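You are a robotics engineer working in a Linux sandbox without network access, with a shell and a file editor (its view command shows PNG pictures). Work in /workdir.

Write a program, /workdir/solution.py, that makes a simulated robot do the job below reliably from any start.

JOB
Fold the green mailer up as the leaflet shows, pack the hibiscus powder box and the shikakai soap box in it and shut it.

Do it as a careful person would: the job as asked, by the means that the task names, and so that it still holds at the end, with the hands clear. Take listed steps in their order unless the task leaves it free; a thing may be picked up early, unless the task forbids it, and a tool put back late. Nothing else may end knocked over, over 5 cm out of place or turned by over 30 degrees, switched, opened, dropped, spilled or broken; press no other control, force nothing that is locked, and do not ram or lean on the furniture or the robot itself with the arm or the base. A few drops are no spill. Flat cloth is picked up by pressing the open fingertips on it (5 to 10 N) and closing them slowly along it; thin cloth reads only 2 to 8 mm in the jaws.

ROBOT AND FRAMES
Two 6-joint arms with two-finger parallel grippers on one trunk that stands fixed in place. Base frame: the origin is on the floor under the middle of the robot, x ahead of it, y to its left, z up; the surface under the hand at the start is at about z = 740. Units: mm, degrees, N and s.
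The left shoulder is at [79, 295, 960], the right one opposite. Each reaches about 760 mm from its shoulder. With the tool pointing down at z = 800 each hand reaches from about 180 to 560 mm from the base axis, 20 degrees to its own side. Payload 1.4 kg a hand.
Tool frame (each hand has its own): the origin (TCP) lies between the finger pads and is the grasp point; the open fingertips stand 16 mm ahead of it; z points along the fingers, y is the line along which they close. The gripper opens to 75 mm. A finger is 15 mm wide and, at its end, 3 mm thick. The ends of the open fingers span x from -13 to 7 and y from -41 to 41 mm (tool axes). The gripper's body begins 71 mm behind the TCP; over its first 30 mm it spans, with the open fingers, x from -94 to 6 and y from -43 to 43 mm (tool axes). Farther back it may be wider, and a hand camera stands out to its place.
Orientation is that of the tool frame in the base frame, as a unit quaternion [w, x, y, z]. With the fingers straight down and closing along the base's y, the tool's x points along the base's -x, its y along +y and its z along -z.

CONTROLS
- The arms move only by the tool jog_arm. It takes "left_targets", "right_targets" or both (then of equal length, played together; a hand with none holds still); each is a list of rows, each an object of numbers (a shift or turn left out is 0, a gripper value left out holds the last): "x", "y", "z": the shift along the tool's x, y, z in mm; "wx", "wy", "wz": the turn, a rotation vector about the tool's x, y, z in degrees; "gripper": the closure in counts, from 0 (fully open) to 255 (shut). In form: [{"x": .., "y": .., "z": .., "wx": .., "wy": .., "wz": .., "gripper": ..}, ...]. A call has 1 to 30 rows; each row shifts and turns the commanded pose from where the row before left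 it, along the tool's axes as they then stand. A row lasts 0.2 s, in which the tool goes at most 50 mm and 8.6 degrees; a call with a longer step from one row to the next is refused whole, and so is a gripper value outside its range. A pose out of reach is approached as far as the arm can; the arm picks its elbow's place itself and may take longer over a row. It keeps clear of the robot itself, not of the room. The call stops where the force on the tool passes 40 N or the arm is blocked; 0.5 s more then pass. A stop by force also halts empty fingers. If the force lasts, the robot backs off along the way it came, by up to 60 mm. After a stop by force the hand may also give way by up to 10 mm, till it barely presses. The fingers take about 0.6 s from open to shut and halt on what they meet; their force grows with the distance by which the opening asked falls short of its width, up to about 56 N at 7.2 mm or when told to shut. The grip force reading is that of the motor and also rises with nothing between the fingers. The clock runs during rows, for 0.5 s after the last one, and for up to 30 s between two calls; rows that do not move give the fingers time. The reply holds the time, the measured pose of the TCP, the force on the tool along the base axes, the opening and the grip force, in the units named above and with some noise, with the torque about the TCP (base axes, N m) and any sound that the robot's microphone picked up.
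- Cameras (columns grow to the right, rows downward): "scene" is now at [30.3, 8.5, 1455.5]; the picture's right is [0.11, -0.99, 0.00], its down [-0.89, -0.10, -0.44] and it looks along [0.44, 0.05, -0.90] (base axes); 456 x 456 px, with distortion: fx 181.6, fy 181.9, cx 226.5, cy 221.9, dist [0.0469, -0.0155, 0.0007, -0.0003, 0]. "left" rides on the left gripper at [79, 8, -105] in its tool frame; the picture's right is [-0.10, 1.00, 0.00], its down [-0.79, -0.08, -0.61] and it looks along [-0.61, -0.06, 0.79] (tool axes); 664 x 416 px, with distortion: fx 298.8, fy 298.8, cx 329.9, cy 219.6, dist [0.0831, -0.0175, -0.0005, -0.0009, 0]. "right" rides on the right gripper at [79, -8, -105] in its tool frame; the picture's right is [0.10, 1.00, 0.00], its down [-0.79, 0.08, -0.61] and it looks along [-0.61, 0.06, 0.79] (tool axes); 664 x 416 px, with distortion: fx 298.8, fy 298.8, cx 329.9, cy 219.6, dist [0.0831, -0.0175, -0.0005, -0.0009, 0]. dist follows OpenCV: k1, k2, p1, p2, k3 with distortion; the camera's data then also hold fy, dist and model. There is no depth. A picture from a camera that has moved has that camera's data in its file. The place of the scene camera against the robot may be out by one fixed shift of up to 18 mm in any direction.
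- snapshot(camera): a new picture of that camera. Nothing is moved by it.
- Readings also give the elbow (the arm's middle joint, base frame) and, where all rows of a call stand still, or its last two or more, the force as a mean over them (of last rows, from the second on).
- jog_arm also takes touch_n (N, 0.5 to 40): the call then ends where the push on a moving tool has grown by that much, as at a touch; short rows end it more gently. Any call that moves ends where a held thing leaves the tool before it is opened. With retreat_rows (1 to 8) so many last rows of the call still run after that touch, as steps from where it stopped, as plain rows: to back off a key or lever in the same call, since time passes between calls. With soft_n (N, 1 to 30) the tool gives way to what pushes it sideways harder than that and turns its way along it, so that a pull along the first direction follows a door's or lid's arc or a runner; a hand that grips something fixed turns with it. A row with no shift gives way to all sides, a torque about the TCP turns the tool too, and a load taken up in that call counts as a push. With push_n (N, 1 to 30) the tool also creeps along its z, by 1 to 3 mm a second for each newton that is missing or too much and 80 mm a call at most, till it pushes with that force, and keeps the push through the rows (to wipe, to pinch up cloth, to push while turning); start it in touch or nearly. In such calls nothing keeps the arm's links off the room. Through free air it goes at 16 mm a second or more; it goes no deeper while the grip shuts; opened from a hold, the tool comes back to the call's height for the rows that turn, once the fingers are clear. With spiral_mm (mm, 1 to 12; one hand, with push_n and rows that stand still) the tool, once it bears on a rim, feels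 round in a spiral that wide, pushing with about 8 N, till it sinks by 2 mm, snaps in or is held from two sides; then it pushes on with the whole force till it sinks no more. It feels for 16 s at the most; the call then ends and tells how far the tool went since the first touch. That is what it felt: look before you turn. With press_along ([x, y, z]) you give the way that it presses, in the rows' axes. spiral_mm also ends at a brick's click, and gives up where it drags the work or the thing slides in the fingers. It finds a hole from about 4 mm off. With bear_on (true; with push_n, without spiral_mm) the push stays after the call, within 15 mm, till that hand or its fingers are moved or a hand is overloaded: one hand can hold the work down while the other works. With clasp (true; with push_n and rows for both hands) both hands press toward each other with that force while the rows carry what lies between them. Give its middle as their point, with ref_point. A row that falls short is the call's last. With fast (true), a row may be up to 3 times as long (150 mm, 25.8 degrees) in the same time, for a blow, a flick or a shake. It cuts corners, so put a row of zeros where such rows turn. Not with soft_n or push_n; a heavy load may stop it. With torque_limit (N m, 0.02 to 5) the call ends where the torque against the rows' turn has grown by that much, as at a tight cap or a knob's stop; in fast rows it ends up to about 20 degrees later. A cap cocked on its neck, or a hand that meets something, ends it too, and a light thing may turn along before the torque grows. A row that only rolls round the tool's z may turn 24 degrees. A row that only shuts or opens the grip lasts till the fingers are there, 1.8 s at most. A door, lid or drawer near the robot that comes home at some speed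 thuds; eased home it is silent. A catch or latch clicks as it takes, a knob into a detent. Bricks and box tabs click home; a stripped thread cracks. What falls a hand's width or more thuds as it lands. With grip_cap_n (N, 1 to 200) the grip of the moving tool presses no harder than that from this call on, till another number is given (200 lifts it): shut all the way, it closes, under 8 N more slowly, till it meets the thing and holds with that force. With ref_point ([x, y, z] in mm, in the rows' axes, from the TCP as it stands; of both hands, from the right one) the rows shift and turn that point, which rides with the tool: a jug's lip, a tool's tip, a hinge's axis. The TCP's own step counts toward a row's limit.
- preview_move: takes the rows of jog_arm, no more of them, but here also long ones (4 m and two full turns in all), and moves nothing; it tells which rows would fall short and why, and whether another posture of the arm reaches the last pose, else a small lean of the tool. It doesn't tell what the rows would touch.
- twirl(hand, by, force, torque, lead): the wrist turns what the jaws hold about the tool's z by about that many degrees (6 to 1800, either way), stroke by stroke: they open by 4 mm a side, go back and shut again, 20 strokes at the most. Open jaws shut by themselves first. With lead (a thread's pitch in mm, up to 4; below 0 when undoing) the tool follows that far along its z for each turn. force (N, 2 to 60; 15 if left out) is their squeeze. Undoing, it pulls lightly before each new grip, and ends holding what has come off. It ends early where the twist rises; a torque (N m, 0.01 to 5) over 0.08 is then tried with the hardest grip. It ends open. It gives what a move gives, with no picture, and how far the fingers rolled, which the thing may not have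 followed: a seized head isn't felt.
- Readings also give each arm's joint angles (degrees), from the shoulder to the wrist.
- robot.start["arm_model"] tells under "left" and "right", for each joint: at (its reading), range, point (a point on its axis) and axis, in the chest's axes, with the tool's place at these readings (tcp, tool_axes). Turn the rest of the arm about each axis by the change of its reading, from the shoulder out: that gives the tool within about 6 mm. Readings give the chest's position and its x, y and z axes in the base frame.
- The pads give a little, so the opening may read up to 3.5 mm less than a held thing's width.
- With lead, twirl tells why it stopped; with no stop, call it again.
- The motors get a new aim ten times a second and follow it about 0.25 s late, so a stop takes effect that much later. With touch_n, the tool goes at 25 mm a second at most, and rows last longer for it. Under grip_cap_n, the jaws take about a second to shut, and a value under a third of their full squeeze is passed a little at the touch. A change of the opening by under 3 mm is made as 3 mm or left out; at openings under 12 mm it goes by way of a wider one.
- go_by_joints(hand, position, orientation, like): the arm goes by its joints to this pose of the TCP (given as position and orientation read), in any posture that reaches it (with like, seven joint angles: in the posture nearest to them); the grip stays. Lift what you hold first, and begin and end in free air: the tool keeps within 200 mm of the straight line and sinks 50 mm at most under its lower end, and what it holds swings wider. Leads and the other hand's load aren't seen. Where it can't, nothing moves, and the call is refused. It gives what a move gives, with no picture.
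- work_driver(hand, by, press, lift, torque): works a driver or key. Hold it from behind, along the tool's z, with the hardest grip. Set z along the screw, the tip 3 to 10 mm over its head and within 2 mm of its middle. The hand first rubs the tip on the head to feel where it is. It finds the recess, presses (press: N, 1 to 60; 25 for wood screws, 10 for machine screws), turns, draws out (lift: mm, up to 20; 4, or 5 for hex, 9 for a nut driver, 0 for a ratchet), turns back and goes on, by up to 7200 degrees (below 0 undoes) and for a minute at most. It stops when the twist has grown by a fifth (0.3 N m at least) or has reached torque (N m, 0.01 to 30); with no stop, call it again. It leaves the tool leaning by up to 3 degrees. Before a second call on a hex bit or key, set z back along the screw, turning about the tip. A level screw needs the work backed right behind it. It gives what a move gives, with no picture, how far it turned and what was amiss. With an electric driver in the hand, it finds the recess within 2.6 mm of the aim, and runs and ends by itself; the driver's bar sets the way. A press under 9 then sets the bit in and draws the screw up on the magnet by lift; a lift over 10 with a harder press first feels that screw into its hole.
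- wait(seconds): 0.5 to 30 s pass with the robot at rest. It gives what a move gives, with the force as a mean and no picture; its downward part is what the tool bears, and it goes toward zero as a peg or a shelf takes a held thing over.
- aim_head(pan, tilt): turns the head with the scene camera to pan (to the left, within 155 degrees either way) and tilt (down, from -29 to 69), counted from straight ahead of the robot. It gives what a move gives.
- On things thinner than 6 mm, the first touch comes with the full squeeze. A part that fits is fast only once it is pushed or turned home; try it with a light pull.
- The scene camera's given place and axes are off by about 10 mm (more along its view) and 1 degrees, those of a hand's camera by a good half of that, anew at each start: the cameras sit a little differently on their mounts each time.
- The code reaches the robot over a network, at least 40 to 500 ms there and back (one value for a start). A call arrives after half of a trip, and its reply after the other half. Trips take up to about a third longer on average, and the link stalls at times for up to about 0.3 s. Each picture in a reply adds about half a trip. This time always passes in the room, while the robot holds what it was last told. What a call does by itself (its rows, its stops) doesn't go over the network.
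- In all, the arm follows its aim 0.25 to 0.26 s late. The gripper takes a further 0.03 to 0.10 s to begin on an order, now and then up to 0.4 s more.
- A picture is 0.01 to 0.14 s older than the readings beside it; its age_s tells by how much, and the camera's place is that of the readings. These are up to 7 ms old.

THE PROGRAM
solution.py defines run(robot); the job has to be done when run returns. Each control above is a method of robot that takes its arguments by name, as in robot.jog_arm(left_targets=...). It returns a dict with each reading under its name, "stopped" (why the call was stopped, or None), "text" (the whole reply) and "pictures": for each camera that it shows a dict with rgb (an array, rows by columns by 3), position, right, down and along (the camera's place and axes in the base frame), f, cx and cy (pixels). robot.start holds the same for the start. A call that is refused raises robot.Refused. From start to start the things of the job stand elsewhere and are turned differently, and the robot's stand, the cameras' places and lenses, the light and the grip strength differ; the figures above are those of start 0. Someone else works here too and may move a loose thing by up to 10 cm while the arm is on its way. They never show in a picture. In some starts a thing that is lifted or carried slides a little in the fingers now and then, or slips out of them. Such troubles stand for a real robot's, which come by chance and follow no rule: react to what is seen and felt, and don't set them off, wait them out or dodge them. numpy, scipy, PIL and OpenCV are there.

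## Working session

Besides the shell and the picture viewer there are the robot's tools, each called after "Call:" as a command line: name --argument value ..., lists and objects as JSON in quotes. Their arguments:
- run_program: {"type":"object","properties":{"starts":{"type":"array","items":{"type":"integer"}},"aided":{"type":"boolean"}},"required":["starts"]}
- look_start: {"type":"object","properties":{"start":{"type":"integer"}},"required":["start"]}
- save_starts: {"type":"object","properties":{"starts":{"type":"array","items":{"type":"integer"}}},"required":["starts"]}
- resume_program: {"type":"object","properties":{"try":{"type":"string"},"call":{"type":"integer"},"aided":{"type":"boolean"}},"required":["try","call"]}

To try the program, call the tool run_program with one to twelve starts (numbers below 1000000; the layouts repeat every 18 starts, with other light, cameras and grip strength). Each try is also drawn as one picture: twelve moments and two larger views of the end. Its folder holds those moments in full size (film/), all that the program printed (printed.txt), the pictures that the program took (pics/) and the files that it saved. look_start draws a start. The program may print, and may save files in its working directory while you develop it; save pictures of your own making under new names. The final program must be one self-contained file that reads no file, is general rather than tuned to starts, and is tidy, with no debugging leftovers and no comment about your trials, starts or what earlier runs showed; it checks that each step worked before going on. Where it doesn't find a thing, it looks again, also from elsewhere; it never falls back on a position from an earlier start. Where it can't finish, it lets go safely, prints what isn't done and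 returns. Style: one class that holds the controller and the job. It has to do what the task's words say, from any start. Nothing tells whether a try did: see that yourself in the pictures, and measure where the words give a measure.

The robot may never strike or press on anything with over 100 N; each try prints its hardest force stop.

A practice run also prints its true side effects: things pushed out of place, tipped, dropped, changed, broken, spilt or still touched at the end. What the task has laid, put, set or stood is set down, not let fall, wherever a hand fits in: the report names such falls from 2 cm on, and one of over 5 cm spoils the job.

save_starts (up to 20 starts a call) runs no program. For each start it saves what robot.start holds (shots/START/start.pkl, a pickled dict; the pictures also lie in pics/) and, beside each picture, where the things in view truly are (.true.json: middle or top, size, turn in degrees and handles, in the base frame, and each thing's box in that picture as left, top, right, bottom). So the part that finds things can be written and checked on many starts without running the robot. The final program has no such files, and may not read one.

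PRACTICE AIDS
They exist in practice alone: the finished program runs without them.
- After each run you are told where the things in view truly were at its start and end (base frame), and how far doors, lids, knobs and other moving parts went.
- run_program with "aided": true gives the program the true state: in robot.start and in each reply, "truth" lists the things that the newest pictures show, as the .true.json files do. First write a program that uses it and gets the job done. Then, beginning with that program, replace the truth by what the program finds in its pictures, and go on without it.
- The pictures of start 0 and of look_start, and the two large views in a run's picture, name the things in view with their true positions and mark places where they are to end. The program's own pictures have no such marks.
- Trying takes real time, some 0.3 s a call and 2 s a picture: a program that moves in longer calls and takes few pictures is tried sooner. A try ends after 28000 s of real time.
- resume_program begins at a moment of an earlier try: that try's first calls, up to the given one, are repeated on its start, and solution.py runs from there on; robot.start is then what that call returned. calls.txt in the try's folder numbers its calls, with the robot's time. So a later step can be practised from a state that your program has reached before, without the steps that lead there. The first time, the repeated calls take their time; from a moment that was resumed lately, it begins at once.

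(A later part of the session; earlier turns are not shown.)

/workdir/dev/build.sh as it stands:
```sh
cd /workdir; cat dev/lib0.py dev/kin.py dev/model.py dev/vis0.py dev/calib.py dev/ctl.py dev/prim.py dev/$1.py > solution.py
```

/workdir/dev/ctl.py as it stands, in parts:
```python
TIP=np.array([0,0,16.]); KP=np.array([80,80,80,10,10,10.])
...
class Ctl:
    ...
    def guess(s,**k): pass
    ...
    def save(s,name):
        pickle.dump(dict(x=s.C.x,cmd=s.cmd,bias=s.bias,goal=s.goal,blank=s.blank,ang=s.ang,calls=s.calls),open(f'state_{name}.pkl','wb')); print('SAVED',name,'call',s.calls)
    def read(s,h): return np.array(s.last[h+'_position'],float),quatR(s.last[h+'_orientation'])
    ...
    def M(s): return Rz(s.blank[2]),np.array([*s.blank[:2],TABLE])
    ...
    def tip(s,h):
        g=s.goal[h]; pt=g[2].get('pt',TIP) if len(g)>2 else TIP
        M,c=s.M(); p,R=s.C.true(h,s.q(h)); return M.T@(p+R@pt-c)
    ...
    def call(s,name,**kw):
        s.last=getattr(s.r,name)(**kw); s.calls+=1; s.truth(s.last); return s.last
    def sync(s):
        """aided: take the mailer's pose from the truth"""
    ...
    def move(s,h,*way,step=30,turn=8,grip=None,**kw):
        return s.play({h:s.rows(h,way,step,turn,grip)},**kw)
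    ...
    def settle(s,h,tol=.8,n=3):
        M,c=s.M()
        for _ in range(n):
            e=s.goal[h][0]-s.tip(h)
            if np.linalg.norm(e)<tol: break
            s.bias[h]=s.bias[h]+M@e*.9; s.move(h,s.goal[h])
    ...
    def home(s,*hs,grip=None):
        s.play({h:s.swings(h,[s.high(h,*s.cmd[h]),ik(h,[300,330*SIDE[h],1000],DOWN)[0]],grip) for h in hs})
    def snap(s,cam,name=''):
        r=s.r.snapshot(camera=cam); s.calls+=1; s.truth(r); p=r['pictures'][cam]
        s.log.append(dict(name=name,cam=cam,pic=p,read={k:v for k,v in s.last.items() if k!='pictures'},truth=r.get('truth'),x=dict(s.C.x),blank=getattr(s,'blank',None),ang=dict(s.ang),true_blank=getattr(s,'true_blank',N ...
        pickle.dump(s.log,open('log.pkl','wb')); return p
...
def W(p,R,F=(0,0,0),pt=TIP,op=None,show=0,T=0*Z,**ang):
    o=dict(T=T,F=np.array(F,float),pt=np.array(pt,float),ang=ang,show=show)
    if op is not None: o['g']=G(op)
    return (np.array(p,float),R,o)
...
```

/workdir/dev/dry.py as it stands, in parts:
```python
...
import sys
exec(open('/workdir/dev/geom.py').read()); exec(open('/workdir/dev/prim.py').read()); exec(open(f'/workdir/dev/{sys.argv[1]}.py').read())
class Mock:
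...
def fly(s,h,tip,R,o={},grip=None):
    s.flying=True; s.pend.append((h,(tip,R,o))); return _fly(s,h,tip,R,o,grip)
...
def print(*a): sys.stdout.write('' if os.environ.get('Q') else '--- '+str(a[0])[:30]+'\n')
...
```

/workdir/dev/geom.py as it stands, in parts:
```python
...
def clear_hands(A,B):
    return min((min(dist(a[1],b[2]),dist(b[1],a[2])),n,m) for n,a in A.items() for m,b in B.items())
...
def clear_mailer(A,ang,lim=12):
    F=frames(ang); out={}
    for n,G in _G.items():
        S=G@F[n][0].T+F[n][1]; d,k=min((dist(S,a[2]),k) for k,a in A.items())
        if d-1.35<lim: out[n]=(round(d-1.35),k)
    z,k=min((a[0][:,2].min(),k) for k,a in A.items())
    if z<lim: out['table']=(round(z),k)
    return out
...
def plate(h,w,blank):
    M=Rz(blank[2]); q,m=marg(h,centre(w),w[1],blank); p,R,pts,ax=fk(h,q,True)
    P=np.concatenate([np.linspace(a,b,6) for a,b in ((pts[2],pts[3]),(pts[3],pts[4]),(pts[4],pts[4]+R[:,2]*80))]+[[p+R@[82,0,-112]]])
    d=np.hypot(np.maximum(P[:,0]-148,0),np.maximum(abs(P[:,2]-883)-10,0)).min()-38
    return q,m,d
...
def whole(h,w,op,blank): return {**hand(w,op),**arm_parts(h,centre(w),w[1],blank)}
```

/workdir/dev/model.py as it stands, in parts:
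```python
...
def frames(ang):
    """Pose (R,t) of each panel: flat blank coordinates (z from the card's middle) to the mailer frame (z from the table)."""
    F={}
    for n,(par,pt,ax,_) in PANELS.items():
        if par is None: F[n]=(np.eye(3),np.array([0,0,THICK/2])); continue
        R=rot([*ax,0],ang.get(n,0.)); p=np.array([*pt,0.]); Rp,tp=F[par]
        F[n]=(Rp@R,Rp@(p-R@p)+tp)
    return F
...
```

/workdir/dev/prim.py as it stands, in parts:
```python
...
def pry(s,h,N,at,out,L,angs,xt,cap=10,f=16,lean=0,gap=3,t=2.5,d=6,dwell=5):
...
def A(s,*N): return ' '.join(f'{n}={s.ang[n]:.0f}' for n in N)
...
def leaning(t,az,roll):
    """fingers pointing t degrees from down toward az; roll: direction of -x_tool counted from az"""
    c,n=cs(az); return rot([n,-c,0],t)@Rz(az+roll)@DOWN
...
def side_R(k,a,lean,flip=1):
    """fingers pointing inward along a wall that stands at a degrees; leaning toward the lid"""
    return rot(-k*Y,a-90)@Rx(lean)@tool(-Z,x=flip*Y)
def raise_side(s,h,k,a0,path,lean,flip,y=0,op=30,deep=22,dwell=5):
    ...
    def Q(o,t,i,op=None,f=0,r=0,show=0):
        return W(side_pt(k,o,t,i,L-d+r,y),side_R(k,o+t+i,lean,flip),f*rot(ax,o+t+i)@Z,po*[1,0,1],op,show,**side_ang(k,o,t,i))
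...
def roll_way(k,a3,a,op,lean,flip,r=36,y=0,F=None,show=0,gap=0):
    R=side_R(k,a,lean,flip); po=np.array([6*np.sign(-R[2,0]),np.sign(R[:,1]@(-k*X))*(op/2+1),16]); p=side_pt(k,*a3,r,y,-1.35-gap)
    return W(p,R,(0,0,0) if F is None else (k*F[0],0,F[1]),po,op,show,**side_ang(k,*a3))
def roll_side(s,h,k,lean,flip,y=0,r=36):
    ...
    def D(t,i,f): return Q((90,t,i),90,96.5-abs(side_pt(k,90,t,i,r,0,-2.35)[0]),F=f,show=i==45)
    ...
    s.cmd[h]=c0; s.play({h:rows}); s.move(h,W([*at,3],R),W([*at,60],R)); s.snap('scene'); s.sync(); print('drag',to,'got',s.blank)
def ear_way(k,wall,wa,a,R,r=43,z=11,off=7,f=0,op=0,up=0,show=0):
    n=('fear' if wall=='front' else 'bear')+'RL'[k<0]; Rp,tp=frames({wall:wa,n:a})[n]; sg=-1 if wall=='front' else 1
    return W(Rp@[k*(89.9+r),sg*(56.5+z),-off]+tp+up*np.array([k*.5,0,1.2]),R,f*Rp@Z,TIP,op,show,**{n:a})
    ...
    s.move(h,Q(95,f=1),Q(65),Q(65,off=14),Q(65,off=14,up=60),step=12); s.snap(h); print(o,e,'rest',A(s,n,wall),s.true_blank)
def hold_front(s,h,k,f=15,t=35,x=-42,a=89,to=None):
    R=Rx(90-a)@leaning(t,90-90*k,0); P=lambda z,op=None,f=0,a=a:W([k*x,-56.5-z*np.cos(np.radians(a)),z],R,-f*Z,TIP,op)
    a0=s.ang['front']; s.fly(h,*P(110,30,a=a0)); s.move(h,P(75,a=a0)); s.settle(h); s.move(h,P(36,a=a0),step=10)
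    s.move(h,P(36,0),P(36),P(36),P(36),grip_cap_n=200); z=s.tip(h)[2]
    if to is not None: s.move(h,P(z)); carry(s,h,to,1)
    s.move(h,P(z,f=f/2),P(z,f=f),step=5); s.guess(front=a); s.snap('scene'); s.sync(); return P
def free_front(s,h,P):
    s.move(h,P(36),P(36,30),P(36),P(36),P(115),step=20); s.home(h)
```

```bash
cd /workdir/dev; python3 - <<'E'
s=open('/workdir/dev/prim.py').read()
i=s.index('def ear_way'); j=s.index('def hold_front')
s=s[:i]+'''def ear_way(k,wall,wa,a,R,r=42,z=20,off=7,f=0,fz=0,op=0,up=0,show=0):
    n=('fear' if wall=='front' else 'bear')+'RL'[k<0]; Rp,tp=frames({wall:wa,n:a})[n]; sg=-1 if wall=='front' else 1
    return W(Rp@[k*(89.9+r),sg*(56.5+z),-off]+tp+up*np.array([k*.5,0,1.2]),R,f*Rp@Z-fz*Z,TIP,op,show,**{n:a})
def push_ear(s,h,k,wall,R,dwell=10,a1=128):
    n=('fear' if wall=='front' else 'bear')+'RL'[k<0]; wa=s.ang[wall]; Q=lambda a,wa=88,**kw:ear_way(k,wall,wa,a,R,**kw); d=1.*(wall=='back')
    s.fly(h,*Q(0,wa,off=22,up=50)); s.move(h,Q(0,wa,off=22)); s.settle(h)
    s.move(h,Q(0),*[Q(a,f=1.5) for a in (15,30)],step=8); s.move(h,*[Q(a,f=1.5,fz=d*a/120) for a in (45,60)],step=8); s.move(h,*[Q(a,f=1.5,fz=d*a/120) for a in (75,90)],step=8)
    s.move(h,Q(105,f=1.5,fz=d),Q(a1,f=1.5,fz=d,off=5,show=1),step=6); o=A(s,n,wall); e=s.tip(h)-s.goal[h][0]
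    s.call('wait',seconds=dwell); o+=' | '+A(s,n,wall)
    s.move(h,Q(105,f=1,fz=d),Q(85,f=.3,fz=d),Q(70),Q(65,off=16),Q(65,off=16,up=60),step=12); s.snap(h); print(o,e,'rest',A(s,n,wall),s.true_blank)
'''+s[j:]
open('/workdir/dev/prim.py','w').write(s)
E
python3 dry.py e33 | cut -c1-150 | grep -v 'front:-6'; cd ..; sh dev/build.sh e33
```

```text
--- bearR=128 back=83 | bearR=128 
--- fearR=128 front=89 | fearR=128
l [-68  21  23] m42 wingL:7(body)
--- bearL=128 back=83 | bearL=128 
--- fearL=128 front=89 | fearL=128
```

Call:
resume_program --try "057_start13" --call 159 --aided true

```text
start 13: the program ran to its end; ended at 559 s after 74 calls; force stops 0; side effects: none; picture: runs/061_start13/film.png
truly, at the start (base frame, mm): green mailer middle [409.0, -35.0, 741.0], turned -80.0 degrees; hibiscus powder box middle [502.0, 205.0, 749.0], turned 17.0 degrees; green mailer inside top [413.0, -35.0, 743.0], turned -80.0 degrees; shikakai soap box middle [372.0, 252.0, 749.0], turned -177.0 degrees; green mailer left inner wall middle [376.0, 156.0, 741.0], turned to 0.0 degrees (shut 90.0, open 0.0); green mailer left wall top middle [382.0, 122.0, 741.0], turned to 0.0 degrees (shut 90.0, open 0.0); green mailer left outer wall middle [388.0, 88.0, 741.0], turned to -0.0 degrees (shut 90.0, open 0.0); green mailer left front ear middle [304.0, 63.0, 741.0], turned to -0.0 degrees (shut 90.0, open 0.0); folded uniform shorts middle [378.0, -617.0, 763.0], turned -90.0 degrees; green mailer left back ear middle [475.0, 93.0, 741.0], turned to 0.0 degrees (shut 90.0, open 0.0); folded uniform shorts middle [366.0, -627.0, 747.0], turned -91.0 degrees; green mailer right inner wall middle [442.0, -227.0, 741.0], turned to 0.0 degrees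 (shut 90.0, open 0.0); green mailer left lid wing middle [563.0, 98.0, 741.0], turned to 0.0 degrees (shut 90.0, open 0.0); green mailer front wall middle [323.0, -50.0, 741.0], turned to 0.0 degrees (shut 90.0, open 0.0); green mailer right front ear middle [343.0, -163.0, 741.0], turned to -0.0 degrees (shut 90.0, open 0.0); green mailer right wall top middle [436.0, -193.0, 741.0], turned to 0.0 degrees (shut 90.0, open 0.0)
truly, at the end (base frame, mm): green mailer middle [411.0, -10.0, 741.0], turned -90.0 degrees; hibiscus powder box middle [511.0, 214.0, 749.0], turned 13.0 degrees; green mailer inside top [415.0, -10.0, 743.0], turned -90.0 degrees; shikakai soap box middle [372.0, 252.0, 749.0], turned -177.0 degrees; green mailer right inner wall middle [411.0, -204.0, 742.0], turned to 0.1 degrees (shut 90.0, open 0.0); green mailer left inner wall middle [411.0, 184.0, 742.0], turned to 0.3 degrees (shut 90.0, open 0.0); green mailer right wall top middle [411.0, -169.0, 742.0], turned to -0.0 degrees (shut 90.0, open 0.0); green mailer right lid wing middle [498.0, -115.0, 856.0], turned to -1.6 degrees (shut 90.0, open 0.0); green mailer right front ear middle [377.0, -103.0, 773.0], turned to 81.8 degrees (shut 90.0, open 0.0); green mailer left wall top middle [411.0, 150.0, 742.0], turned to -0.3 degrees (shut 90.0, open 0.0); green mailer left lid wing middle [498.0, 95.0, 856.0], turned to 0.2 degrees (shut 90.0, open 0.0); green mailer right outer wall middle [411.0, -135.0, 742.0], turned to 0.1 degrees (shut 90.0, open 0.0); green mailer left front ear middle [377.0, 85.0, 773.0], turned to 80.0 degrees (shut 90.0, open 0.0); green mailer right back ear middle [452.0, -107.0, 777.0], turned to 72.7 degrees (shut 90.0, open 0.0); green mailer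 left outer wall middle [411.0, 115.0, 742.0], turned to 0.1 degrees (shut 90.0, open 0.0); green mailer left back ear middle [452.0, 86.0, 777.0], turned to 76.9 degrees (shut 90.0, open 0.0)
truly, parts that move: green mailer left inner wall turns from 90 (shut) to 0 (open) degrees: 0 at the start, 0 to 0.4 on the way, 0.3 at the end; green mailer left wall top turns from 90 (shut) to 0 (open) degrees: 0 at the start, -0.3 to 0 on the way, -0.3 at the end; green mailer left outer wall turns from 90 (shut) to 0 (open) degrees: -0 at the start, -0 to 0.3 on the way, 0.1 at the end; green mailer left front ear turns from 90 (shut) to 0 (open) degrees: -0 at the start, -0.9 to 135 on the way, 80 at the end; green mailer left back ear turns from 90 (shut) to 0 (open) degrees: 0 at the start, -2.9 to 129.9 on the way, 76.9 at the end; green mailer right inner wall turns from 90 (shut) to 0 (open) degrees: 0 at the start, 0 to 0.1 on the way, 0.1 at the end; green mailer left lid wing turns from 90 (shut) to 0 (open) degrees: 0 at the start, 0 to 0.2 on the way, 0.2 at the end; green mailer front wall turns from 90 (shut) to 0 (open) degrees: 0 at the start, 0 to 89.5 on the way, 85.7 at the end
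bearR=123 back=77 | bearR=123 back=77 [-1.5 -3.  -0.2] rest bearR=73 back=76 (413.0, -10.0, 742.0, -90.0, 0)
fearR=138 front=89 | fearR=138 front=89 [-2.7 -2.6  1.9] rest fearR=82 front=89 (413.0, -10.0, 742.0, -90.0, 0)
bearL=130 back=77 | bearL=130 back=77 [ 3.8 -3.7 -2.4] rest bearL=77 back=75 (411.0, -10.0, 742.0, -90.0, 0)
fearL=134 front=89 | fearL=135 front=89 [ 0.6 -3.4 -0.8] rest fearL=80 front=89 (411.0, -10.0, 742.0, -90.0, 0)
SAVED ears call 233
```

```bash
cd /workdir/dev; cat > e35.py <<'E'
def run(robot):
    s=Ctl(robot,('061_start13','ears')); h='right'; N=('innerR','topR','outerR')
    P=hold_front(s,'left',1,18)
    pry(s,h,N,(163.1,0),X,62.2,(15,25,33),-Y,lean=26,dwell=3,d=0); s.guess(innerR=10); assert s.ang['innerR']+s.ang['topR']>4
    s.save('pried')
    raise_side(s,h,1,s.ang['innerR']+s.ang['topR'],((12,5,20),(30,5,20),(50,5,20),(70,5,20),(90,8,22)),30,-1,y=-5)
    assert s.ang['outerR']>20; s.save('raised')
    roll_side(s,h,1,28,-1)
    s.home(h); free_front(s,'left',P); s.snap('scene'); s.sync(); s.save('rolled')
E
python3 dry.py e35 | cut -c1-150 | grep -v 'front:-6(f-1_1)$' | sed 's/|| front:-6(f.1_1)//' | awk 'NF>5'
```

```text
l [-42 -57  36] m55 front:-5(f-1_1)
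l [-42 -57  36] m55 front:-5(f-1_1)
l [-42 -57  36] m55 front:-5(f-1_1)
l [-42 -57  36] m55 front:-5(f-1_1)
l [-42 -57  36] m55 front:-5(f-1_1)
l [-42 -57  36] m55 front:-5(f-1_1)
r [ 71  -5 108] m33 HANDS-25 
r [90  0 28] m59 outerR:-5(f-1_1) topR:-5(f+1_1) innerR:-5(f+1_1)
r [90  0 28] m59 outerR:-5(f-1_1) topR:-5(f+1_1) innerR:-5(f+1_1)
r [90  0 28] m59 outerR:-5(f-1_1) topR:-5(f+1_1) innerR:-5(f+1_1)
r [90  0 28] m59 outerR:-5(f-1_1) topR:-5(f+1_1) innerR:-5(f+1_1)
r [90  0 28] m59 outerR:-5(f-1_1) topR:-5(f+1_1) innerR:-5(f+1_1)
r [90  0 28] m59 outerR:-5(f-1_1) topR:-5(f+1_1) innerR:-5(f+1_1)
```

```bash
cd /workdir/dev; sed -i "s/P=hold_front(s,'left',1,18)/P=hold_front(s,'left',1,18,t=42,x=-42)/; s/(70,5,20),(90,8,22))/(70,5,20),(82,4,18))/" e35.py; python3 dry.py e35 | cut -c1-150 | sed 's/ || .*//' | grep -v 'front:-.(f-1_1)$' | awk 'NF>5' | uniq; cd ..; sh dev/build.sh e35
```

```text
r [90  0 28] m59 outerR:-5(f-1_1) topR:-5(f+1_1) innerR:-5(f+1_1)
```

Call:
resume_program --try "061_start13" --call 233 --aided true

```text
start 13: the program ran to its end; ended at 672 s after 55 calls; force stops 0; side effects: none; picture: runs/062_start13/film.png
truly, at the start (base frame, mm): green mailer middle [409.0, -35.0, 741.0], turned -80.0 degrees; hibiscus powder box middle [502.0, 205.0, 749.0], turned 17.0 degrees; green mailer inside top [413.0, -35.0, 743.0], turned -80.0 degrees; shikakai soap box middle [372.0, 252.0, 749.0], turned -177.0 degrees; green mailer left inner wall middle [376.0, 156.0, 741.0], turned to 0.0 degrees (shut 90.0, open 0.0); green mailer left wall top middle [382.0, 122.0, 741.0], turned to 0.0 degrees (shut 90.0, open 0.0); green mailer left outer wall middle [388.0, 88.0, 741.0], turned to -0.0 degrees (shut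 90.0, open 0.0); green mailer left front ear middle [304.0, 63.0, 741.0], turned to -0.0 degrees (shut 90.0, open 0.0); folded uniform shorts middle [378.0, -617.0, 763.0], turned -90.0 degrees; green mailer left back ear middle [475.0, 93.0, 741.0], turned to 0.0 degrees (shut 90.0, open 0.0); folded uniform shorts middle [366.0, -627.0, 747.0], turned -91.0 degrees; green mailer right inner wall middle [442.0, -227.0, 741.0], turned to 0.0 degrees (shut 90.0, open 0.0); green mailer left lid wing middle [563.0, 98.0, 741.0], turned to 0.0 degrees (shut 90.0, open 0.0); green mailer front wall middle [323.0, -50.0, 741.0], turned to 0.0 degrees (shut 90.0, open 0.0); green mailer right front ear middle [343.0, -163.0, 741.0], turned to -0.0 degrees (shut 90.0, open 0.0); green mailer right wall top middle [436.0, -193.0, 741.0], turned to 0.0 degrees (shut 90.0, open 0.0)
truly, at the end (base frame, mm): green mailer middle [414.0, -10.0, 741.0], turned -90.0 degrees; hibiscus powder box middle [511.0, 214.0, 749.0], turned 13.0 degrees; green mailer inside top [418.0, -10.0, 743.0], turned -90.0 degrees; shikakai soap box middle [372.0, 252.0, 749.0], turned -177.0 degrees; green mailer right wall top middle [413.0, -144.0, 793.0], turned to 28.8 degrees (shut 90.0, open 0.0); green mailer right inner wall middle [413.0, -119.0, 814.0], turned to 67.1 degrees (shut 90.0, open 0.0); green mailer left inner wall middle [414.0, 184.0, 743.0], turned to 0.3 degrees (shut 90.0, open 0.0); green mailer right lid wing middle [502.0, -116.0, 855.0], turned to -1.4 degrees (shut 90.0, open 0.0); green mailer right front ear middle [380.0, -103.0, 773.0], turned to 83.1 degrees (shut 90.0, open 0.0); green mailer right outer wall middle [413.0, -124.0, 766.0], turned to 50.3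 degrees (shut 90.0, open 0.0); green mailer left wall top middle [414.0, 150.0, 742.0], turned to -0.3 degrees (shut 90.0, open 0.0); green mailer left lid wing middle [503.0, 95.0, 855.0], turned to 0.1 degrees (shut 90.0, open 0.0); green mailer left front ear middle [380.0, 84.0, 773.0], turned to 79.9 degrees (shut 90.0, open 0.0); green mailer right back ear middle [455.0, -107.0, 777.0], turned to 74.2 degrees (shut 90.0, open 0.0); green mailer left outer wall middle [414.0, 115.0, 742.0], turned to 0.7 degrees (shut 90.0, open 0.0); green mailer left back ear middle [455.0, 85.0, 777.0], turned to 76.8 degrees (shut 90.0, open 0.0)
truly, parts that move: green mailer left inner wall turns from 90 (shut) to 0 (open) degrees: 0 at the start, 0 to 0.4 on the way, 0.3 at the end; green mailer left wall top turns from 90 (shut) to 0 (open) degrees: 0 at the start, -0.3 to 0 on the way, -0.3 at the end; green mailer left outer wall turns from 90 (shut) to 0 (open) degrees: -0 at the start, -0 to 0.8 on the way, 0.7 at the end; green mailer left front ear turns from 90 (shut) to 0 (open) degrees: -0 at the start, -0.9 to 135 on the way, 79.9 at the end; green mailer left back ear turns from 90 (shut) to 0 (open) degrees: 0 at the start, -2.9 to 129.9 on the way, 76.8 at the end; green mailer right inner wall turns from 90 (shut) to 0 (open) degrees: 0 at the start, 0 to 116.6 on the way, 67.1 at the end; green mailer left lid wing turns from 90 (shut) to 0 (open) degrees: 0 at the start, 0 to 0.2 on the way, 0.1 at the end; green mailer front wall turns from 90 (shut) to 0 (open) degrees: 0 at the start, 0 to 89.5 on the way, 85.7 at the end
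('innerR', 'topR', 'outerR') [0 -0 -0 g0 o65.2,-1.9 i0.1,0.6] [0 -0 -0 g9 o63.5,-2.1 i4.7,0.3] [13 1 -0 g7 o60.8,12.9 i3.4,0.8] [23 1 -0 g6 o56.7,22.5 i2.4,1.0] [32 1 -0 g17 o51.6,29.7 i3.7,2.3] [32 1 -0 g11 o51.9,29.8 i4.0,2.4] rest [10.6, -1.6, 0.2]
SAVED pried call 253
raised outerR=41 topR=-1 innerR=11 (414.0, -10.0, 742.0, -90.0, 0)
SAVED raised call 270
up outerR=90 topR=11 innerR=26 e [ 0.3 -3.1 -6.3] op 59.8 0.1 (414.0, -10.0, 742.0, -90.0, 0)
level outerR=90 topR=57 innerR=40 e [ 2.9 -3.2 -3.3] op 74.8 0.0 (414.0, -10.0, 742.0, -90.0, 0)
half outerR=90 topR=45 innerR=86 e [-2.6 -1.4  4.2] op 37.8 1.1 (414.0, -10.0, 741.0, -90.0, 0)
low outerR=90 topR=35 innerR=108 e [-4.3 -0.  10.7] op 26.5 15.5 (414.0, -10.0, 741.0, -90.0, 0)
18 outerR=90 topR=34 innerR=114 e [-4.4  0.7 13.3] op 22.9 40.1 (414.0, -10.0, 741.0, -90.0, 0)
13 outerR=90 topR=34 innerR=116 e [-3.9  0.3 13.5] op 21.2 45.2 (414.0, -10.0, 741.0, -90.0, 0)
shut outerR=90 topR=35 innerR=116 e [-3.8  0.3 13.5] op 21.0 43.8 (414.0, -10.0, 741.0, -90.0, 0)
press outerR=90 topR=36 innerR=117 e [-2.3 -1.2 11.5] op 19.3 46.2 (414.0, -9.0, 741.0, -90.0, 0)
open outerR=89 topR=36 innerR=111 e [-6.7  0.7  6.2] op 29.2 8.1 (414.0, -9.0, 741.0, -90.0, 0)
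SAVED rolled call 288
```

```bash
cd /workdir/dev; cat >> prim.py <<'E'
def nudge_back(s,h,k,a1=99):
    R=side_R(k,30,10,-1); a0=s.ang['back']
    def Q(a,off=8,x=105,z=0): Rp,tp=frames({'back':a})['back']; return W(Rp@[k*x,186,-off]+tp+Z*z,R,op=0,back=a)
    s.fly(h,*Q(a0,30,190,20)); s.move(h,Q(a0,30)); s.move(h,Q(a0),Q(88),Q(a1),step=6); o=A(s,'back','lid'); s.move(h,Q(90),Q(83),Q(78),step=4); s.move(h,Q(78,20),Q(78,20,190,20)); s.guess(back=83); s.snap('scene'); print('nudge',o,A(s,'back','lid'))
def let_go(s,h):
    g=s.goal[h]; P=lambda op=None,z=0:W(g[0]+Z*z,g[1],pt=g[2]['pt'],op=op); s.move(h,P(),P(30),P(),P(),P(None,80),step=20); s.home(h)
E
cat > e36.py <<'E'
def run(robot):
    s=Ctl(robot,('062_start13','raised')); h='right'; s.pose={'left':s.goal['left']}; s.ang['back']=75
    nudge_back(s,h,1); s.save('nudged')
    roll_side(s,h,1,28,-1)
    s.home(h); let_go(s,'left'); s.snap('scene'); s.sync(); s.save('rolled')
E
python3 dry.py e36 | cut -c1-150 | sed 's/ || .*//' | grep -v 'front:-.(f-1_1)$' | awk 'NF>5' | uniq; cd ..; sh dev/build.sh e36
```

```text
r [105  98 124] m31 wingR:-6(f+1_1)
r [105  69 130] m31 wingR:-5(f-1_1)
r [105  44 131] m31 wingR:-4(f-1_1)
r [105  65 131] m31 wingR:-5(f-1_1)
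r [105  80 129] m31 wingR:-5(f-1_1)
r [105  91 126] m31 wingR:-5(f+1_1)
r [90  0 28] m60 outerR:-5(f-1_1) topR:-5(f+1_1) innerR:-5(f+1_1)
```

Call:
resume_program --try "062_start13" --call 270 --aided true

```text
start 13: the program ran to its end; ended at 686 s after 26 calls; force stops 0; side effects: none; picture: runs/063_start13/film.png
truly, at the start (base frame, mm): green mailer middle [409.0, -35.0, 741.0], turned -80.0 degrees; hibiscus powder box middle [502.0, 205.0, 749.0], turned 17.0 degrees; green mailer inside top [413.0, -35.0, 743.0], turned -80.0 degrees; shikakai soap box middle [372.0, 252.0, 749.0], turned -177.0 degrees; green mailer left inner wall middle [376.0, 156.0, 741.0], turned to 0.0 degrees (shut 90.0, open 0.0); green mailer left wall top middle [382.0, 122.0, 741.0], turned to 0.0 degrees (shut 90.0, open 0.0); green mailer left outer wall middle [388.0, 88.0, 741.0], turned to -0.0 degrees (shut 90.0, open 0.0); green mailer left front ear middle [304.0, 63.0, 741.0], turned to -0.0 degrees (shut 90.0, open 0.0); folded uniform shorts middle [378.0, -617.0, 763.0], turned -90.0 degrees; green mailer left back ear middle [475.0, 93.0, 741.0], turned to 0.0 degrees (shut 90.0, open 0.0); folded uniform shorts middle [366.0, -627.0, 747.0], turned -91.0 degrees; green mailer right inner wall middle [442.0, -227.0, 741.0], turned to 0.0 degrees (shut 90.0, open 0.0); green mailer left lid wing middle [563.0, 98.0, 741.0], turned to 0.0 degrees (shut 90.0, open 0.0); green mailer front wall middle [323.0, -50.0, 741.0], turned to 0.0 degrees (shut 90.0, open 0.0); green mailer right front ear middle [343.0, -163.0, 741.0], turned to -0.0 degrees (shut 90.0, open 0.0); green mailer right wall top middle [436.0, -193.0, 741.0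], turned to 0.0 degrees (shut 90.0, open 0.0)
truly, at the end (base frame, mm): green mailer middle [414.0, -10.0, 741.0], turned -90.0 degrees; hibiscus powder box middle [511.0, 214.0, 749.0], turned 13.0 degrees; green mailer inside top [418.0, -10.0, 743.0], turned -90.0 degrees; shikakai soap box middle [372.0, 252.0, 749.0], turned -177.0 degrees; green mailer right wall top middle [415.0, -144.0, 794.0], turned to 33.6 degrees (shut 90.0, open 0.0); green mailer right inner wall middle [415.0, -117.0, 811.0], turned to 69.3 degrees (shut 90.0, open 0.0); green mailer left inner wall middle [413.0, 184.0, 742.0], turned to 0.3 degrees (shut 90.0, open 0.0); green mailer right lid wing middle [490.0, -115.0, 858.0], turned to 2.0 degrees (shut 90.0, open 0.0); green mailer right front ear middle [381.0, -103.0, 773.0], turned to 83.1 degrees (shut 90.0, open 0.0); green mailer left lid wing middle [489.0, 96.0, 858.0], turned to 0.1 degrees (shut 90.0, open 0.0); green mailer left wall top middle [413.0, 150.0, 742.0], turned to -0.3 degrees (shut 90.0, open 0.0); green mailer right outer wall middle [415.0, -124.0, 766.0], turned to 50.3 degrees (shut 90.0, open 0.0); green mailer left front ear middle [380.0, 84.0, 773.0], turned to 79.9 degrees (shut 90.0, open 0.0); green mailer left outer wall middle [414.0, 115.0, 742.0], turned to 0.4 degrees (shut 90.0, open 0.0); green mailer right back ear middle [452.0, -105.0, 775.0], turned to 78.7 degrees (shut 90.0, open 0.0); green mailer left back ear middle [451.0, 86.0, 775.0], turned to 76.7 degrees (shut 90.0, open 0.0)
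truly, parts that move: green mailer left inner wall turns from 90 (shut) to 0 (open) degrees: 0 at the start, 0 to 0.3 on the way, 0.3 at the end; green mailer left wall top turns from 90 (shut) to 0 (open) degrees: 0 at the start, -0.3 to 0 on the way, -0.3 at the end; green mailer left outer wall turns from 90 (shut) to 0 (open) degrees: -0 at the start, -0 to 0.4 on the way, 0.4 at the end; green mailer left front ear turns from 90 (shut) to 0 (open) degrees: -0 at the start, -0 to 80 on the way, 79.9 at the end; green mailer left back ear turns from 90 (shut) to 0 (open) degrees: 0 at the start, 0 to 76.9 on the way, 76.7 at the end; green mailer right inner wall turns from 90 (shut) to 0 (open) degrees: 0 at the start, 0 to 122.3 on the way, 69.3 at the end; green mailer left lid wing turns from 90 (shut) to 0 (open) degrees: 0 at the start, 0 to 0.2 on the way, 0.1 at the end; green mailer front wall turns from 90 (shut) to 0 (open) degrees: 0 at the start, 0 to 90.7 on the way, 85.7 at the end
nudge back=92 lid=4 back=83 lid=1
SAVED nudged call 276
up outerR=90 topR=10 innerR=25 e [ 1.8 -2.7 -5.6] op 59.8 0.2 (414.0, -10.0, 742.0, -90.0, 0)
level outerR=90 topR=59 innerR=38 e [ 3.1 -2.6 -4.5] op 74.8 0.1 (414.0, -10.0, 742.0, -90.0, 0)
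half outerR=90 topR=63 innerR=71 e [-1.4 -0.3  2. ] op 35.3 0.8 (414.0, -10.0, 741.0, -90.0, 0)
low outerR=90 topR=58 innerR=94 e [-2.   0.5  7. ] op 24.1 3.5 (414.0, -10.0, 741.0, -90.0, 0)
18 outerR=90 topR=56 innerR=109 e [-0.6  1.2  8. ] op 16.2 12.7 (414.0, -10.0, 741.0, -90.0, 0)
13 outerR=90 topR=55 innerR=114 e [0.4 1.3 7.9] op 14.3 10.1 (414.0, -10.0, 741.0, -90.0, 0)
shut outerR=90 topR=57 innerR=122 e [2.4 1.3 7.4] op 8.4 36.2 (414.0, -10.0, 741.0, -90.0, 0)
press outerR=90 topR=58 innerR=122 e [ 2.8 -0.6  5.6] op 8.2 36.1 (414.0, -10.0, 741.0, -90.0, 0)
open outerR=90 topR=53 innerR=118 e [ 5.6 -7.7 -9.2] op 30.2 0.7 (414.0, -10.0, 742.0, -90.0, 0)
SAVED rolled call 296
```

```bash
cd /workdir/dev; cat > e37.py <<'E'
def run(robot):
    s=Ctl(robot,('063_start13','nudged')); h='right'; s.pose={'left':s.goal['left']}; k=1; lean=28; N=('outerR','topR','innerR','back','bearR','front')
    a0=[s.ang[n] for n in N[:3]]; r=14
    Q=lambda *a,**kw:roll_way(k,*a[:3],lean,-1,y=0,r=r,**kw)
    def st(t): print(t,A(s,*N),'e',s.tip(h)-s.goal[h][0],'F',s.M()[0].T@s.last[h+'_wrist_force'],'op',s.last[h+'_opening'])
    s.snap('left')
    w=Q(a0,28,20,gap=22); s.fly(h,w[0]+Z*40+k*X*25,*w[1:]); s.move(h,w); s.settle(h); s.move(h,Q(a0,28,20),step=8); st('touch')
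    s.move(h,Q(((a0[0]+90)/2,a0[1]+3,a0[2]+3),45,40,F=(-1,0)),Q((90,a0[1]+5,a0[2]+5),60,60,F=(-2,-1),show=1),step=10,turn=5); st('up'); s.snap('left')
    for t,i,a,F in ((30,18,70,(-5,-4)),(55,22,80,(-3,-8)),(75,25,88,(-1,-10)),(88,28,88,(0,-11)),(90,45,88,(1,-11))):
        s.move(h,Q((90,t,i),a,60,F=F),step=5,turn=4); st((t,i)); s.snap('left')
E
python3 dry.py e37 | cut -c1-150 | sed 's/ || .*//' | grep -v 'front:-.(f-1_1)$' | awk 'NF>5' | uniq; cd ..; sh dev/build.sh e37
```

```text
(no output)
```

Call:
resume_program --try "063_start13" --call 276 --aided true

```text
start 13: the program ran to its end; ended at 669 s after 19 calls; force stops 0; side effects: hair mailer front is still touched; hair mailer right inner is still touched; picture: runs/064_start13/film.png
truly, at the start (base frame, mm): green mailer middle [409.0, -35.0, 741.0], turned -80.0 degrees; hibiscus powder box middle [502.0, 205.0, 749.0], turned 17.0 degrees; green mailer inside top [413.0, -35.0, 743.0], turned -80.0 degrees; shikakai soap box middle [372.0, 252.0, 749.0], turned -177.0 degrees; green mailer left inner wall middle [376.0, 156.0, 741.0], turned to 0.0 degrees (shut 90.0, open 0.0); green mailer left wall top middle [382.0, 122.0, 741.0], turned to 0.0 degrees (shut 90.0, open 0.0); green mailer left outer wall middle [388.0, 88.0, 741.0], turned to -0.0 degrees (shut 90.0, open 0.0); green mailer left front ear middle [304.0, 63.0, 741.0], turned to -0.0 degrees (shut 90.0, open 0.0); folded uniform shorts middle [378.0, -617.0, 763.0], turned -90.0 degrees; green mailer left back ear middle [475.0, 93.0, 741.0], turned to 0.0 degrees (shut 90.0, open 0.0); folded uniform shorts middle [366.0, -627.0, 747.0], turned -91.0 degrees; green mailer right inner wall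 middle [442.0, -227.0, 741.0], turned to 0.0 degrees (shut 90.0, open 0.0); green mailer left lid wing middle [563.0, 98.0, 741.0], turned to 0.0 degrees (shut 90.0, open 0.0); green mailer front wall middle [323.0, -50.0, 741.0], turned to 0.0 degrees (shut 90.0, open 0.0); green mailer right front ear middle [343.0, -163.0, 741.0], turned to -0.0 degrees (shut 90.0, open 0.0); green mailer right wall top middle [436.0, -193.0, 741.0], turned to 0.0 degrees (shut 90.0, open 0.0)
truly, at the end (base frame, mm): green mailer middle [414.0, -10.0, 741.0], turned -90.0 degrees; hibiscus powder box middle [511.0, 214.0, 749.0], turned 13.0 degrees; green mailer inside top [418.0, -10.0, 743.0], turned -90.0 degrees; shikakai soap box middle [372.0, 252.0, 749.0], turned -177.0 degrees; green mailer right wall top middle [414.0, -99.0, 806.0], turned to 71.3 degrees (shut 90.0, open 0.0); green mailer right outer wall middle [414.0, -103.0, 773.0], turned to 90.4 degrees (shut 90.0, open 0.0); green mailer left front ear middle [381.0, 85.0, 772.0], turned to 79.9 degrees (shut 90.0, open 0.0); green mailer front wall middle [357.0, -10.0, 773.0], turned to 88.5 degrees (shut 90.0, open 0.0); green mailer right inner wall middle [414.0, -67.0, 796.0], turned to 37.7 degrees (shut 90.0, open 0.0); green mailer right front ear middle [382.0, -99.0, 772.0], turned to 90.2 degrees (shut 90.0, open 0.0); green mailer right back ear middle [452.0, -96.0, 776.0], turned to 97.3 degrees (shut 90.0, open 0.0); green mailer right lid wing middle [491.0, -115.0, 858.0], turned to 2.0 degrees (shut 90.0, open 0.0); green mailer left outer wall middle [414.0, 115.0, 742.0], turned to 0.4 degrees (shut 90.0, open 0.0); green mailer left back ear middle [452.0, 86.0, 776.0], turned to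 76.8 degrees (shut 90.0, open 0.0); green mailer left wall top middle [414.0, 150.0, 742.0], turned to -0.3 degrees (shut 90.0, open 0.0); green mailer back wall middle [476.0, -10.0, 773.0], turned to 79.0 degrees (shut 90.0, open 0.0)
truly, parts that move: green mailer left inner wall turns from 90 (shut) to 0 (open) degrees: 0 at the start, 0 to 0.3 on the way, 0.3 at the end; green mailer left wall top turns from 90 (shut) to 0 (open) degrees: 0 at the start, -0.3 to 0 on the way, -0.3 at the end; green mailer left outer wall turns from 90 (shut) to 0 (open) degrees: -0 at the start, -0 to 0.4 on the way, 0.4 at the end; green mailer left front ear turns from 90 (shut) to 0 (open) degrees: -0 at the start, -0 to 80 on the way, 79.9 at the end; green mailer left back ear turns from 90 (shut) to 0 (open) degrees: 0 at the start, 0 to 76.8 on the way, 76.8 at the end; green mailer right inner wall turns from 90 (shut) to 0 (open) degrees: 0 at the start, 0 to 37.7 on the way, 37.7 at the end; green mailer left lid wing turns from 90 (shut) to 0 (open) degrees: 0 at the start, 0 to 0.1 on the way, 0.1 at the end; green mailer front wall turns from 90 (shut) to 0 (open) degrees: 0 at the start, 0 to 90.7 on the way, 88.5 at the end
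touch outerR=39 topR=-1 innerR=11 back=83 bearR=76 front=89 e [ 0.7 -0.3 -4.4] F [ 0.8 -0.1 -1.1] op 19.9
up outerR=90 topR=6 innerR=18 back=77 bearR=90 front=89 e [ 0.9 -0.9 -4.1] F [ 2.8 -1.7 -0.8] op 59.8
(30, 18) outerR=90 topR=27 innerR=27 back=77 bearR=91 front=88 e [ 2.1 -1.8 -4.1] F [ 6.1 -1.3  4. ] op 59.6
(55, 22) outerR=90 topR=60 innerR=27 back=78 bearR=95 front=88 e [ 3.7 -1.7 -4.2] F [3.3 0.5 7.1] op 59.8
(75, 25) outerR=90 topR=68 innerR=33 back=78 bearR=97 front=88 e [ 6.1 -1.6 -0.1] F [ 2.9 -1.4 10.8] op 59.8
(88, 28) outerR=90 topR=71 innerR=34 back=79 bearR=98 front=88 e [ 5.9 -1.6  3.6] F [ 1.4 -0.5 15.9] op 59.8
(90, 45) outerR=90 topR=71 innerR=38 back=79 bearR=97 front=88 e [ 5.3 -1.   7. ] F [ 3.  -3.4 16.2] op 59.8
```

```bash
cd /workdir/dev; cat > t3.py <<'E'
exec(open('geom.py').read()); exec(open('prim.py').read())
blank=np.array([415,-10,-90.])
H=whole('left',W([-42,-57,36],leaning(40,0,0)),3,blank)
for wall,zs,r in (('front',(30,45),36),('back',(20,30),42)):
 for poses in (((0,16),(45,7),(90,7)),((120,6),(150,6))):
  res=[]
  for z in zs:
   for el in (30,40,50,60,70,80):
    for lean in (0,10,20,30,38,46):
        m=99;pl=99;cl=99;who=''; k,h=1,'right'; R=side_R(k,el,lean,-1)
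        for a,off in poses:
            w=ear_way(k,wall,86,a,R,off=off,z=z,r=r); q,mm,p=plate(h,w,blank); m=min(m,mm); pl=min(pl,p)
            if m<8: break
            ang=dict(front=89,back=86,fearR=0,bearR=88); ang.update(w[2]['ang']); B=whole(h,w,0,blank); D=clear_mailer(B,ang,30); D['H']=(round(clear_hands(B,H)[0])-8,'h')
            for n,(d,part) in D.items():
                if n in w[2]['ang'] and part[-1]=='0' and part[0]=='f': d+=14
                if d<cl: cl,who=d,(n,part,a)
        res.append((round(min(m,pl/1.5,cl*1.2)),z,el,lean,round(m),round(pl),cl,who))
  print(wall,poses); [print('  ',r) for r in sorted(res,key=lambda r:-r[0])[:5]]
E
time python3 t3.py
```

```text
front ((0, 16), (45, 7), (90, 7))
   (20, 45, 30, 20, 26, 44, 17, ('fearR', 'f+1_0', 45))
   (20, 45, 40, 20, 26, 38, 17, ('fearR', 'f+1_0', 45))
   (19, 30, 30, 20, 26, 53, 16, ('fearR', 'f+1_0', 45))
   (19, 30, 40, 20, 27, 46, 16, ('fearR', 'f+1_0', 45))
   (19, 30, 50, 20, 28, 41, 16, ('fearR', 'f+1_0', 45))
front ((120, 6), (150, 6))
   (10, 45, 30, 10, 33, 93, 8, ('front', 'f+1_0', 150))
   (8, 30, 30, 10, 33, 98, 7, ('front', 'f+1_1', 150))
   (7, 30, 40, 10, 43, 94, 6, ('wingR', 'f+1_2', 120))
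   (7, 30, 60, 10, 56, 91, 6, ('wingR', 'f+1_2', 120))
   (7, 30, 70, 10, 61, 91, 6, ('lid', 'f+1_2', 120))
back ((0, 16), (45, 7), (90, 7))
   (17, 30, 30, 20, 33, 99, 14, ('bearR', 'f+1_0', 45))
   (16, 30, 30, 30, 35, 99, 13, ('bearR', 'f+1_0', 0))
   (14, 20, 30, 20, 33, 99, 12, ('outerR', 'f-1_0', 0))
   (14, 30, 30, 10, 29, 99, 12, ('wingR', 'body', 90))
   (13, 20, 30, 10, 29, 99, 11, ('outerR', 'f-1_0', 0))
back ((120, 6), (150, 6))
   (18, 30, 70, 46, 37, 99, 15, ('bearR', 'f+1_0', 120))
   (18, 30, 80, 46, 42, 99, 15, ('bearR', 'f+1_0', 120))
   (16, 30, 60, 46, 33, 99, 13, ('fearR', 'body', 120))
   (13, 20, 80, 46, 42, 99, 11, ('base', 'f+1_0', 120))
   (11, 20, 70, 46, 37, 99, 9, ('base', 'f-1_0', 150))
real	0m14.643s
user	0m14.476s
sys	0m0.124s
```

```bash
cd /workdir/dev; python3 - <<'E'
s=open('/workdir/dev/prim.py').read()
i=s.index('def push_ear'); j=s.index('def hold_front')
s=s[:i]+'''def push_ear(s,h,k,wall,dwell=20,a1=150):
    n=('fear' if wall=='front' else 'bear')+'RL'[k<0]; wa=s.ang[wall]; d=1.*(wall=='back')
    def Q(a,wa=89-3*d,**kw):
        u=np.clip((a-50)/65,0,1)
        if d: return ear_way(k,wall,wa-6*u,a,side_R(k,33+30*u,23+21*u,-1),r=42,z=22+5*u,**kw)
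        return ear_way(k,wall,wa,a,side_R(k,33,18-8*u,-1),r=37,z=40,**kw)
    s.fly(h,*Q(0,wa,off=22,up=45)); s.move(h,Q(0,wa,off=22)); s.settle(h)
    s.move(h,Q(0),*[Q(a,f=1.5) for a in (15,30)],step=8); s.move(h,*[Q(a,f=1.5,fz=d*a/120) for a in (45,60,75,90)],step=8,turn=4)
    s.move(h,*[Q(a,f=1.5,fz=d,off=5,show=a==a1) for a in (105,120,135,a1)],step=6,turn=4); o=A(s,n,wall); e=s.tip(h)-s.goal[h][0]
    s.call('wait',seconds=dwell); o+=' | '+A(s,n,wall)
    s.move(h,Q(130,f=1,fz=d),Q(110,f=.6,fz=d),Q(90,f=.3),Q(78),Q(75,off=16),Q(75,off=16,up=50),step=12); s.snap(h); print(o,e,'rest',A(s,n,wall),s.true_blank)
'''+s[j:]
open('/workdir/dev/prim.py','w').write(s)
E
cat > e33.py <<'E'
def run(robot):
    s=Ctl(robot,('057_start13','back')); s.ang['back']=83
    for k,h,o in ((1,'right','left'),(-1,'left','right')):
        P=hold_front(s,o,k,to=(415,-10,-90) if k>0 else None,t=40)
        push_ear(s,h,k,'back'); push_ear(s,h,k,'front')
        if k<0: nudge_back(s,h,k)
        s.home(h); free_front(s,o,P); s.snap('scene'); s.sync()
    s.save('ears')
E
cat > dr.sh <<'E'
cd /workdir/dev; python3 dry.py "$@" | cut -c1-170 | sed 's/ || front:-.(f.1_1)$//' | grep -v 'm[0-9]* front:-.(f.1_1)$' | awk 'NF>5 || /---|Error/' | uniq | head -${N:-40}
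E
sh dr.sh e33; cd ..; sh dev/build.sh e33
```

```text
--- bearR=150 back=83 | bearR=150 
--- fearR=150 front=89 | fearR=150
--- bearL=150 back=83 | bearL=150 
--- fearL=150 front=89 | fearL=150
l [-105   80  129] m32 wingL:-5(f-1_1)
l [-105   69  130] m32 wingL:-4(f+1_1)
l [-105   44  131] m32 wingL:-1(f+1_1) || tuck:-3(m5)
l [-105   65  131] m32 wingL:-3(f+1_1)
l [-105   80  129] m32 wingL:-5(f-1_1)
l [-105   91  126] m32 wingL:-6(f-1_1)
--- nudge
```

Call:
resume_program --try "057_start13" --call 159 --aided true

```text
start 13: the program ran to its end; ended at 609 s after 72 calls; force stops 0; side effects: none; picture: runs/065_start13/film.png
truly, at the start (base frame, mm): green mailer middle [409.0, -35.0, 741.0], turned -80.0 degrees; hibiscus powder box middle [502.0, 205.0, 749.0], turned 17.0 degrees; green mailer inside top [413.0, -35.0, 743.0], turned -80.0 degrees; shikakai soap box middle [372.0, 252.0, 749.0], turned -177.0 degrees; green mailer left inner wall middle [376.0, 156.0, 741.0], turned to 0.0 degrees (shut 90.0, open 0.0); green mailer left wall top middle [382.0, 122.0, 741.0], turned to 0.0 degrees (shut 90.0, open 0.0); green mailer left outer wall middle [388.0, 88.0, 741.0], turned to -0.0 degrees (shut 90.0, open 0.0); green mailer left front ear middle [304.0, 63.0, 741.0], turned to -0.0 degrees (shut 90.0, open 0.0); folded uniform shorts middle [378.0, -617.0, 763.0], turned -90.0 degrees; green mailer left back ear middle [475.0, 93.0, 741.0], turned to 0.0 degrees (shut 90.0, open 0.0); folded uniform shorts middle [366.0, -627.0, 747.0], turned -91.0 degrees; green mailer right inner wall middle [442.0, -227.0, 741.0], turned to 0.0 degrees (shut 90.0, open 0.0); green mailer left lid wing middle [563.0, 98.0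, 741.0], turned to 0.0 degrees (shut 90.0, open 0.0); green mailer front wall middle [323.0, -50.0, 741.0], turned to 0.0 degrees (shut 90.0, open 0.0); green mailer right front ear middle [343.0, -163.0, 741.0], turned to -0.0 degrees (shut 90.0, open 0.0); green mailer right wall top middle [436.0, -193.0, 741.0], turned to 0.0 degrees (shut 90.0, open 0.0)
truly, at the end (base frame, mm): green mailer middle [412.0, -10.0, 741.0], turned -90.0 degrees; hibiscus powder box middle [511.0, 214.0, 749.0], turned 13.0 degrees; green mailer inside top [416.0, -10.0, 743.0], turned -90.0 degrees; shikakai soap box middle [372.0, 252.0, 749.0], turned -177.0 degrees; green mailer right inner wall middle [412.0, -204.0, 742.0], turned to 0.0 degrees (shut 90.0, open 0.0); green mailer right lid wing middle [482.0, -115.0, 859.0], turned to -1.5 degrees (shut 90.0, open 0.0); green mailer left inner wall middle [412.0, 184.0, 742.0], turned to 0.3 degrees (shut 90.0, open 0.0); green mailer right wall top middle [412.0, -170.0, 742.0], turned to -0.1 degrees (shut 90.0, open 0.0); green mailer left lid wing middle [481.0, 95.0, 859.0], turned to 1.5 degrees (shut 90.0, open 0.0); green mailer right front ear middle [378.0, -97.0, 773.0], turned to 96.8 degrees (shut 90.0, open 0.0); green mailer left wall top middle [412.0, 150.0, 742.0], turned to -0.3 degrees (shut 90.0, open 0.0); green mailer right outer wall middle [412.0, -135.0, 742.0], turned to 0.4 degrees (shut 90.0, open 0.0); green mailer left front ear middle [378.0, 78.0, 773.0], turned to 92.9 degrees (shut 90.0, open 0.0); green mailer right back ear middle [447.0, -103.0, 775.0], turned to 84.3 degrees (shut 90.0, open 0.0); green mailer left outer wall middle [412.0, 115.0, 742.0], turned to 0.2 degrees (shut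 90.0, open 0.0); green mailer left back ear middle [447.0, 80.0, 775.0], turned to 88.6 degrees (shut 90.0, open 0.0)
truly, parts that move: green mailer left inner wall turns from 90 (shut) to 0 (open) degrees: 0 at the start, 0 to 0.4 on the way, 0.3 at the end; green mailer left wall top turns from 90 (shut) to 0 (open) degrees: 0 at the start, -0.3 to 0 on the way, -0.3 at the end; green mailer left outer wall turns from 90 (shut) to 0 (open) degrees: -0 at the start, -0 to 0.4 on the way, 0.2 at the end; green mailer left front ear turns from 90 (shut) to 0 (open) degrees: -0 at the start, -0.9 to 155.1 on the way, 92.9 at the end; green mailer left back ear turns from 90 (shut) to 0 (open) degrees: 0 at the start, -1.2 to 148.3 on the way, 88.6 at the end; green mailer right inner wall turns from 90 (shut) to 0 (open) degrees: 0 at the start, 0 to 0.1 on the way, 0 at the end; green mailer left lid wing turns from 90 (shut) to 0 (open) degrees: 0 at the start, 0 to 6.9 on the way, 1.5 at the end; green mailer front wall turns from 90 (shut) to 0 (open) degrees: 0 at the start, 0 to 90.8 on the way, 85.9 at the end
bearR=140 back=71 | bearR=142 back=71 [ 2.3 -3.5 -3.8] rest bearR=84 back=71 (413.0, -10.0, 742.0, -90.0, 0)
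fearR=160 front=89 | fearR=162 front=89 [-1.4 -3.6 -2.8] rest fearR=97 front=89 (413.0, -10.0, 742.0, -90.0, 0)
bearL=148 back=68 | bearL=148 back=68 [-0.5  0.8 -1.7] rest bearL=89 back=68 (412.0, -10.0, 741.0, -90.0, 0)
fearL=154 front=89 | fearL=155 front=89 [-0.6 -2.5 -0. ] rest fearL=93 front=89 (412.0, -10.0, 741.0, -90.0, 0)
nudge back=92 lid=4 back=84 lid=1
SAVED ears call 231
```

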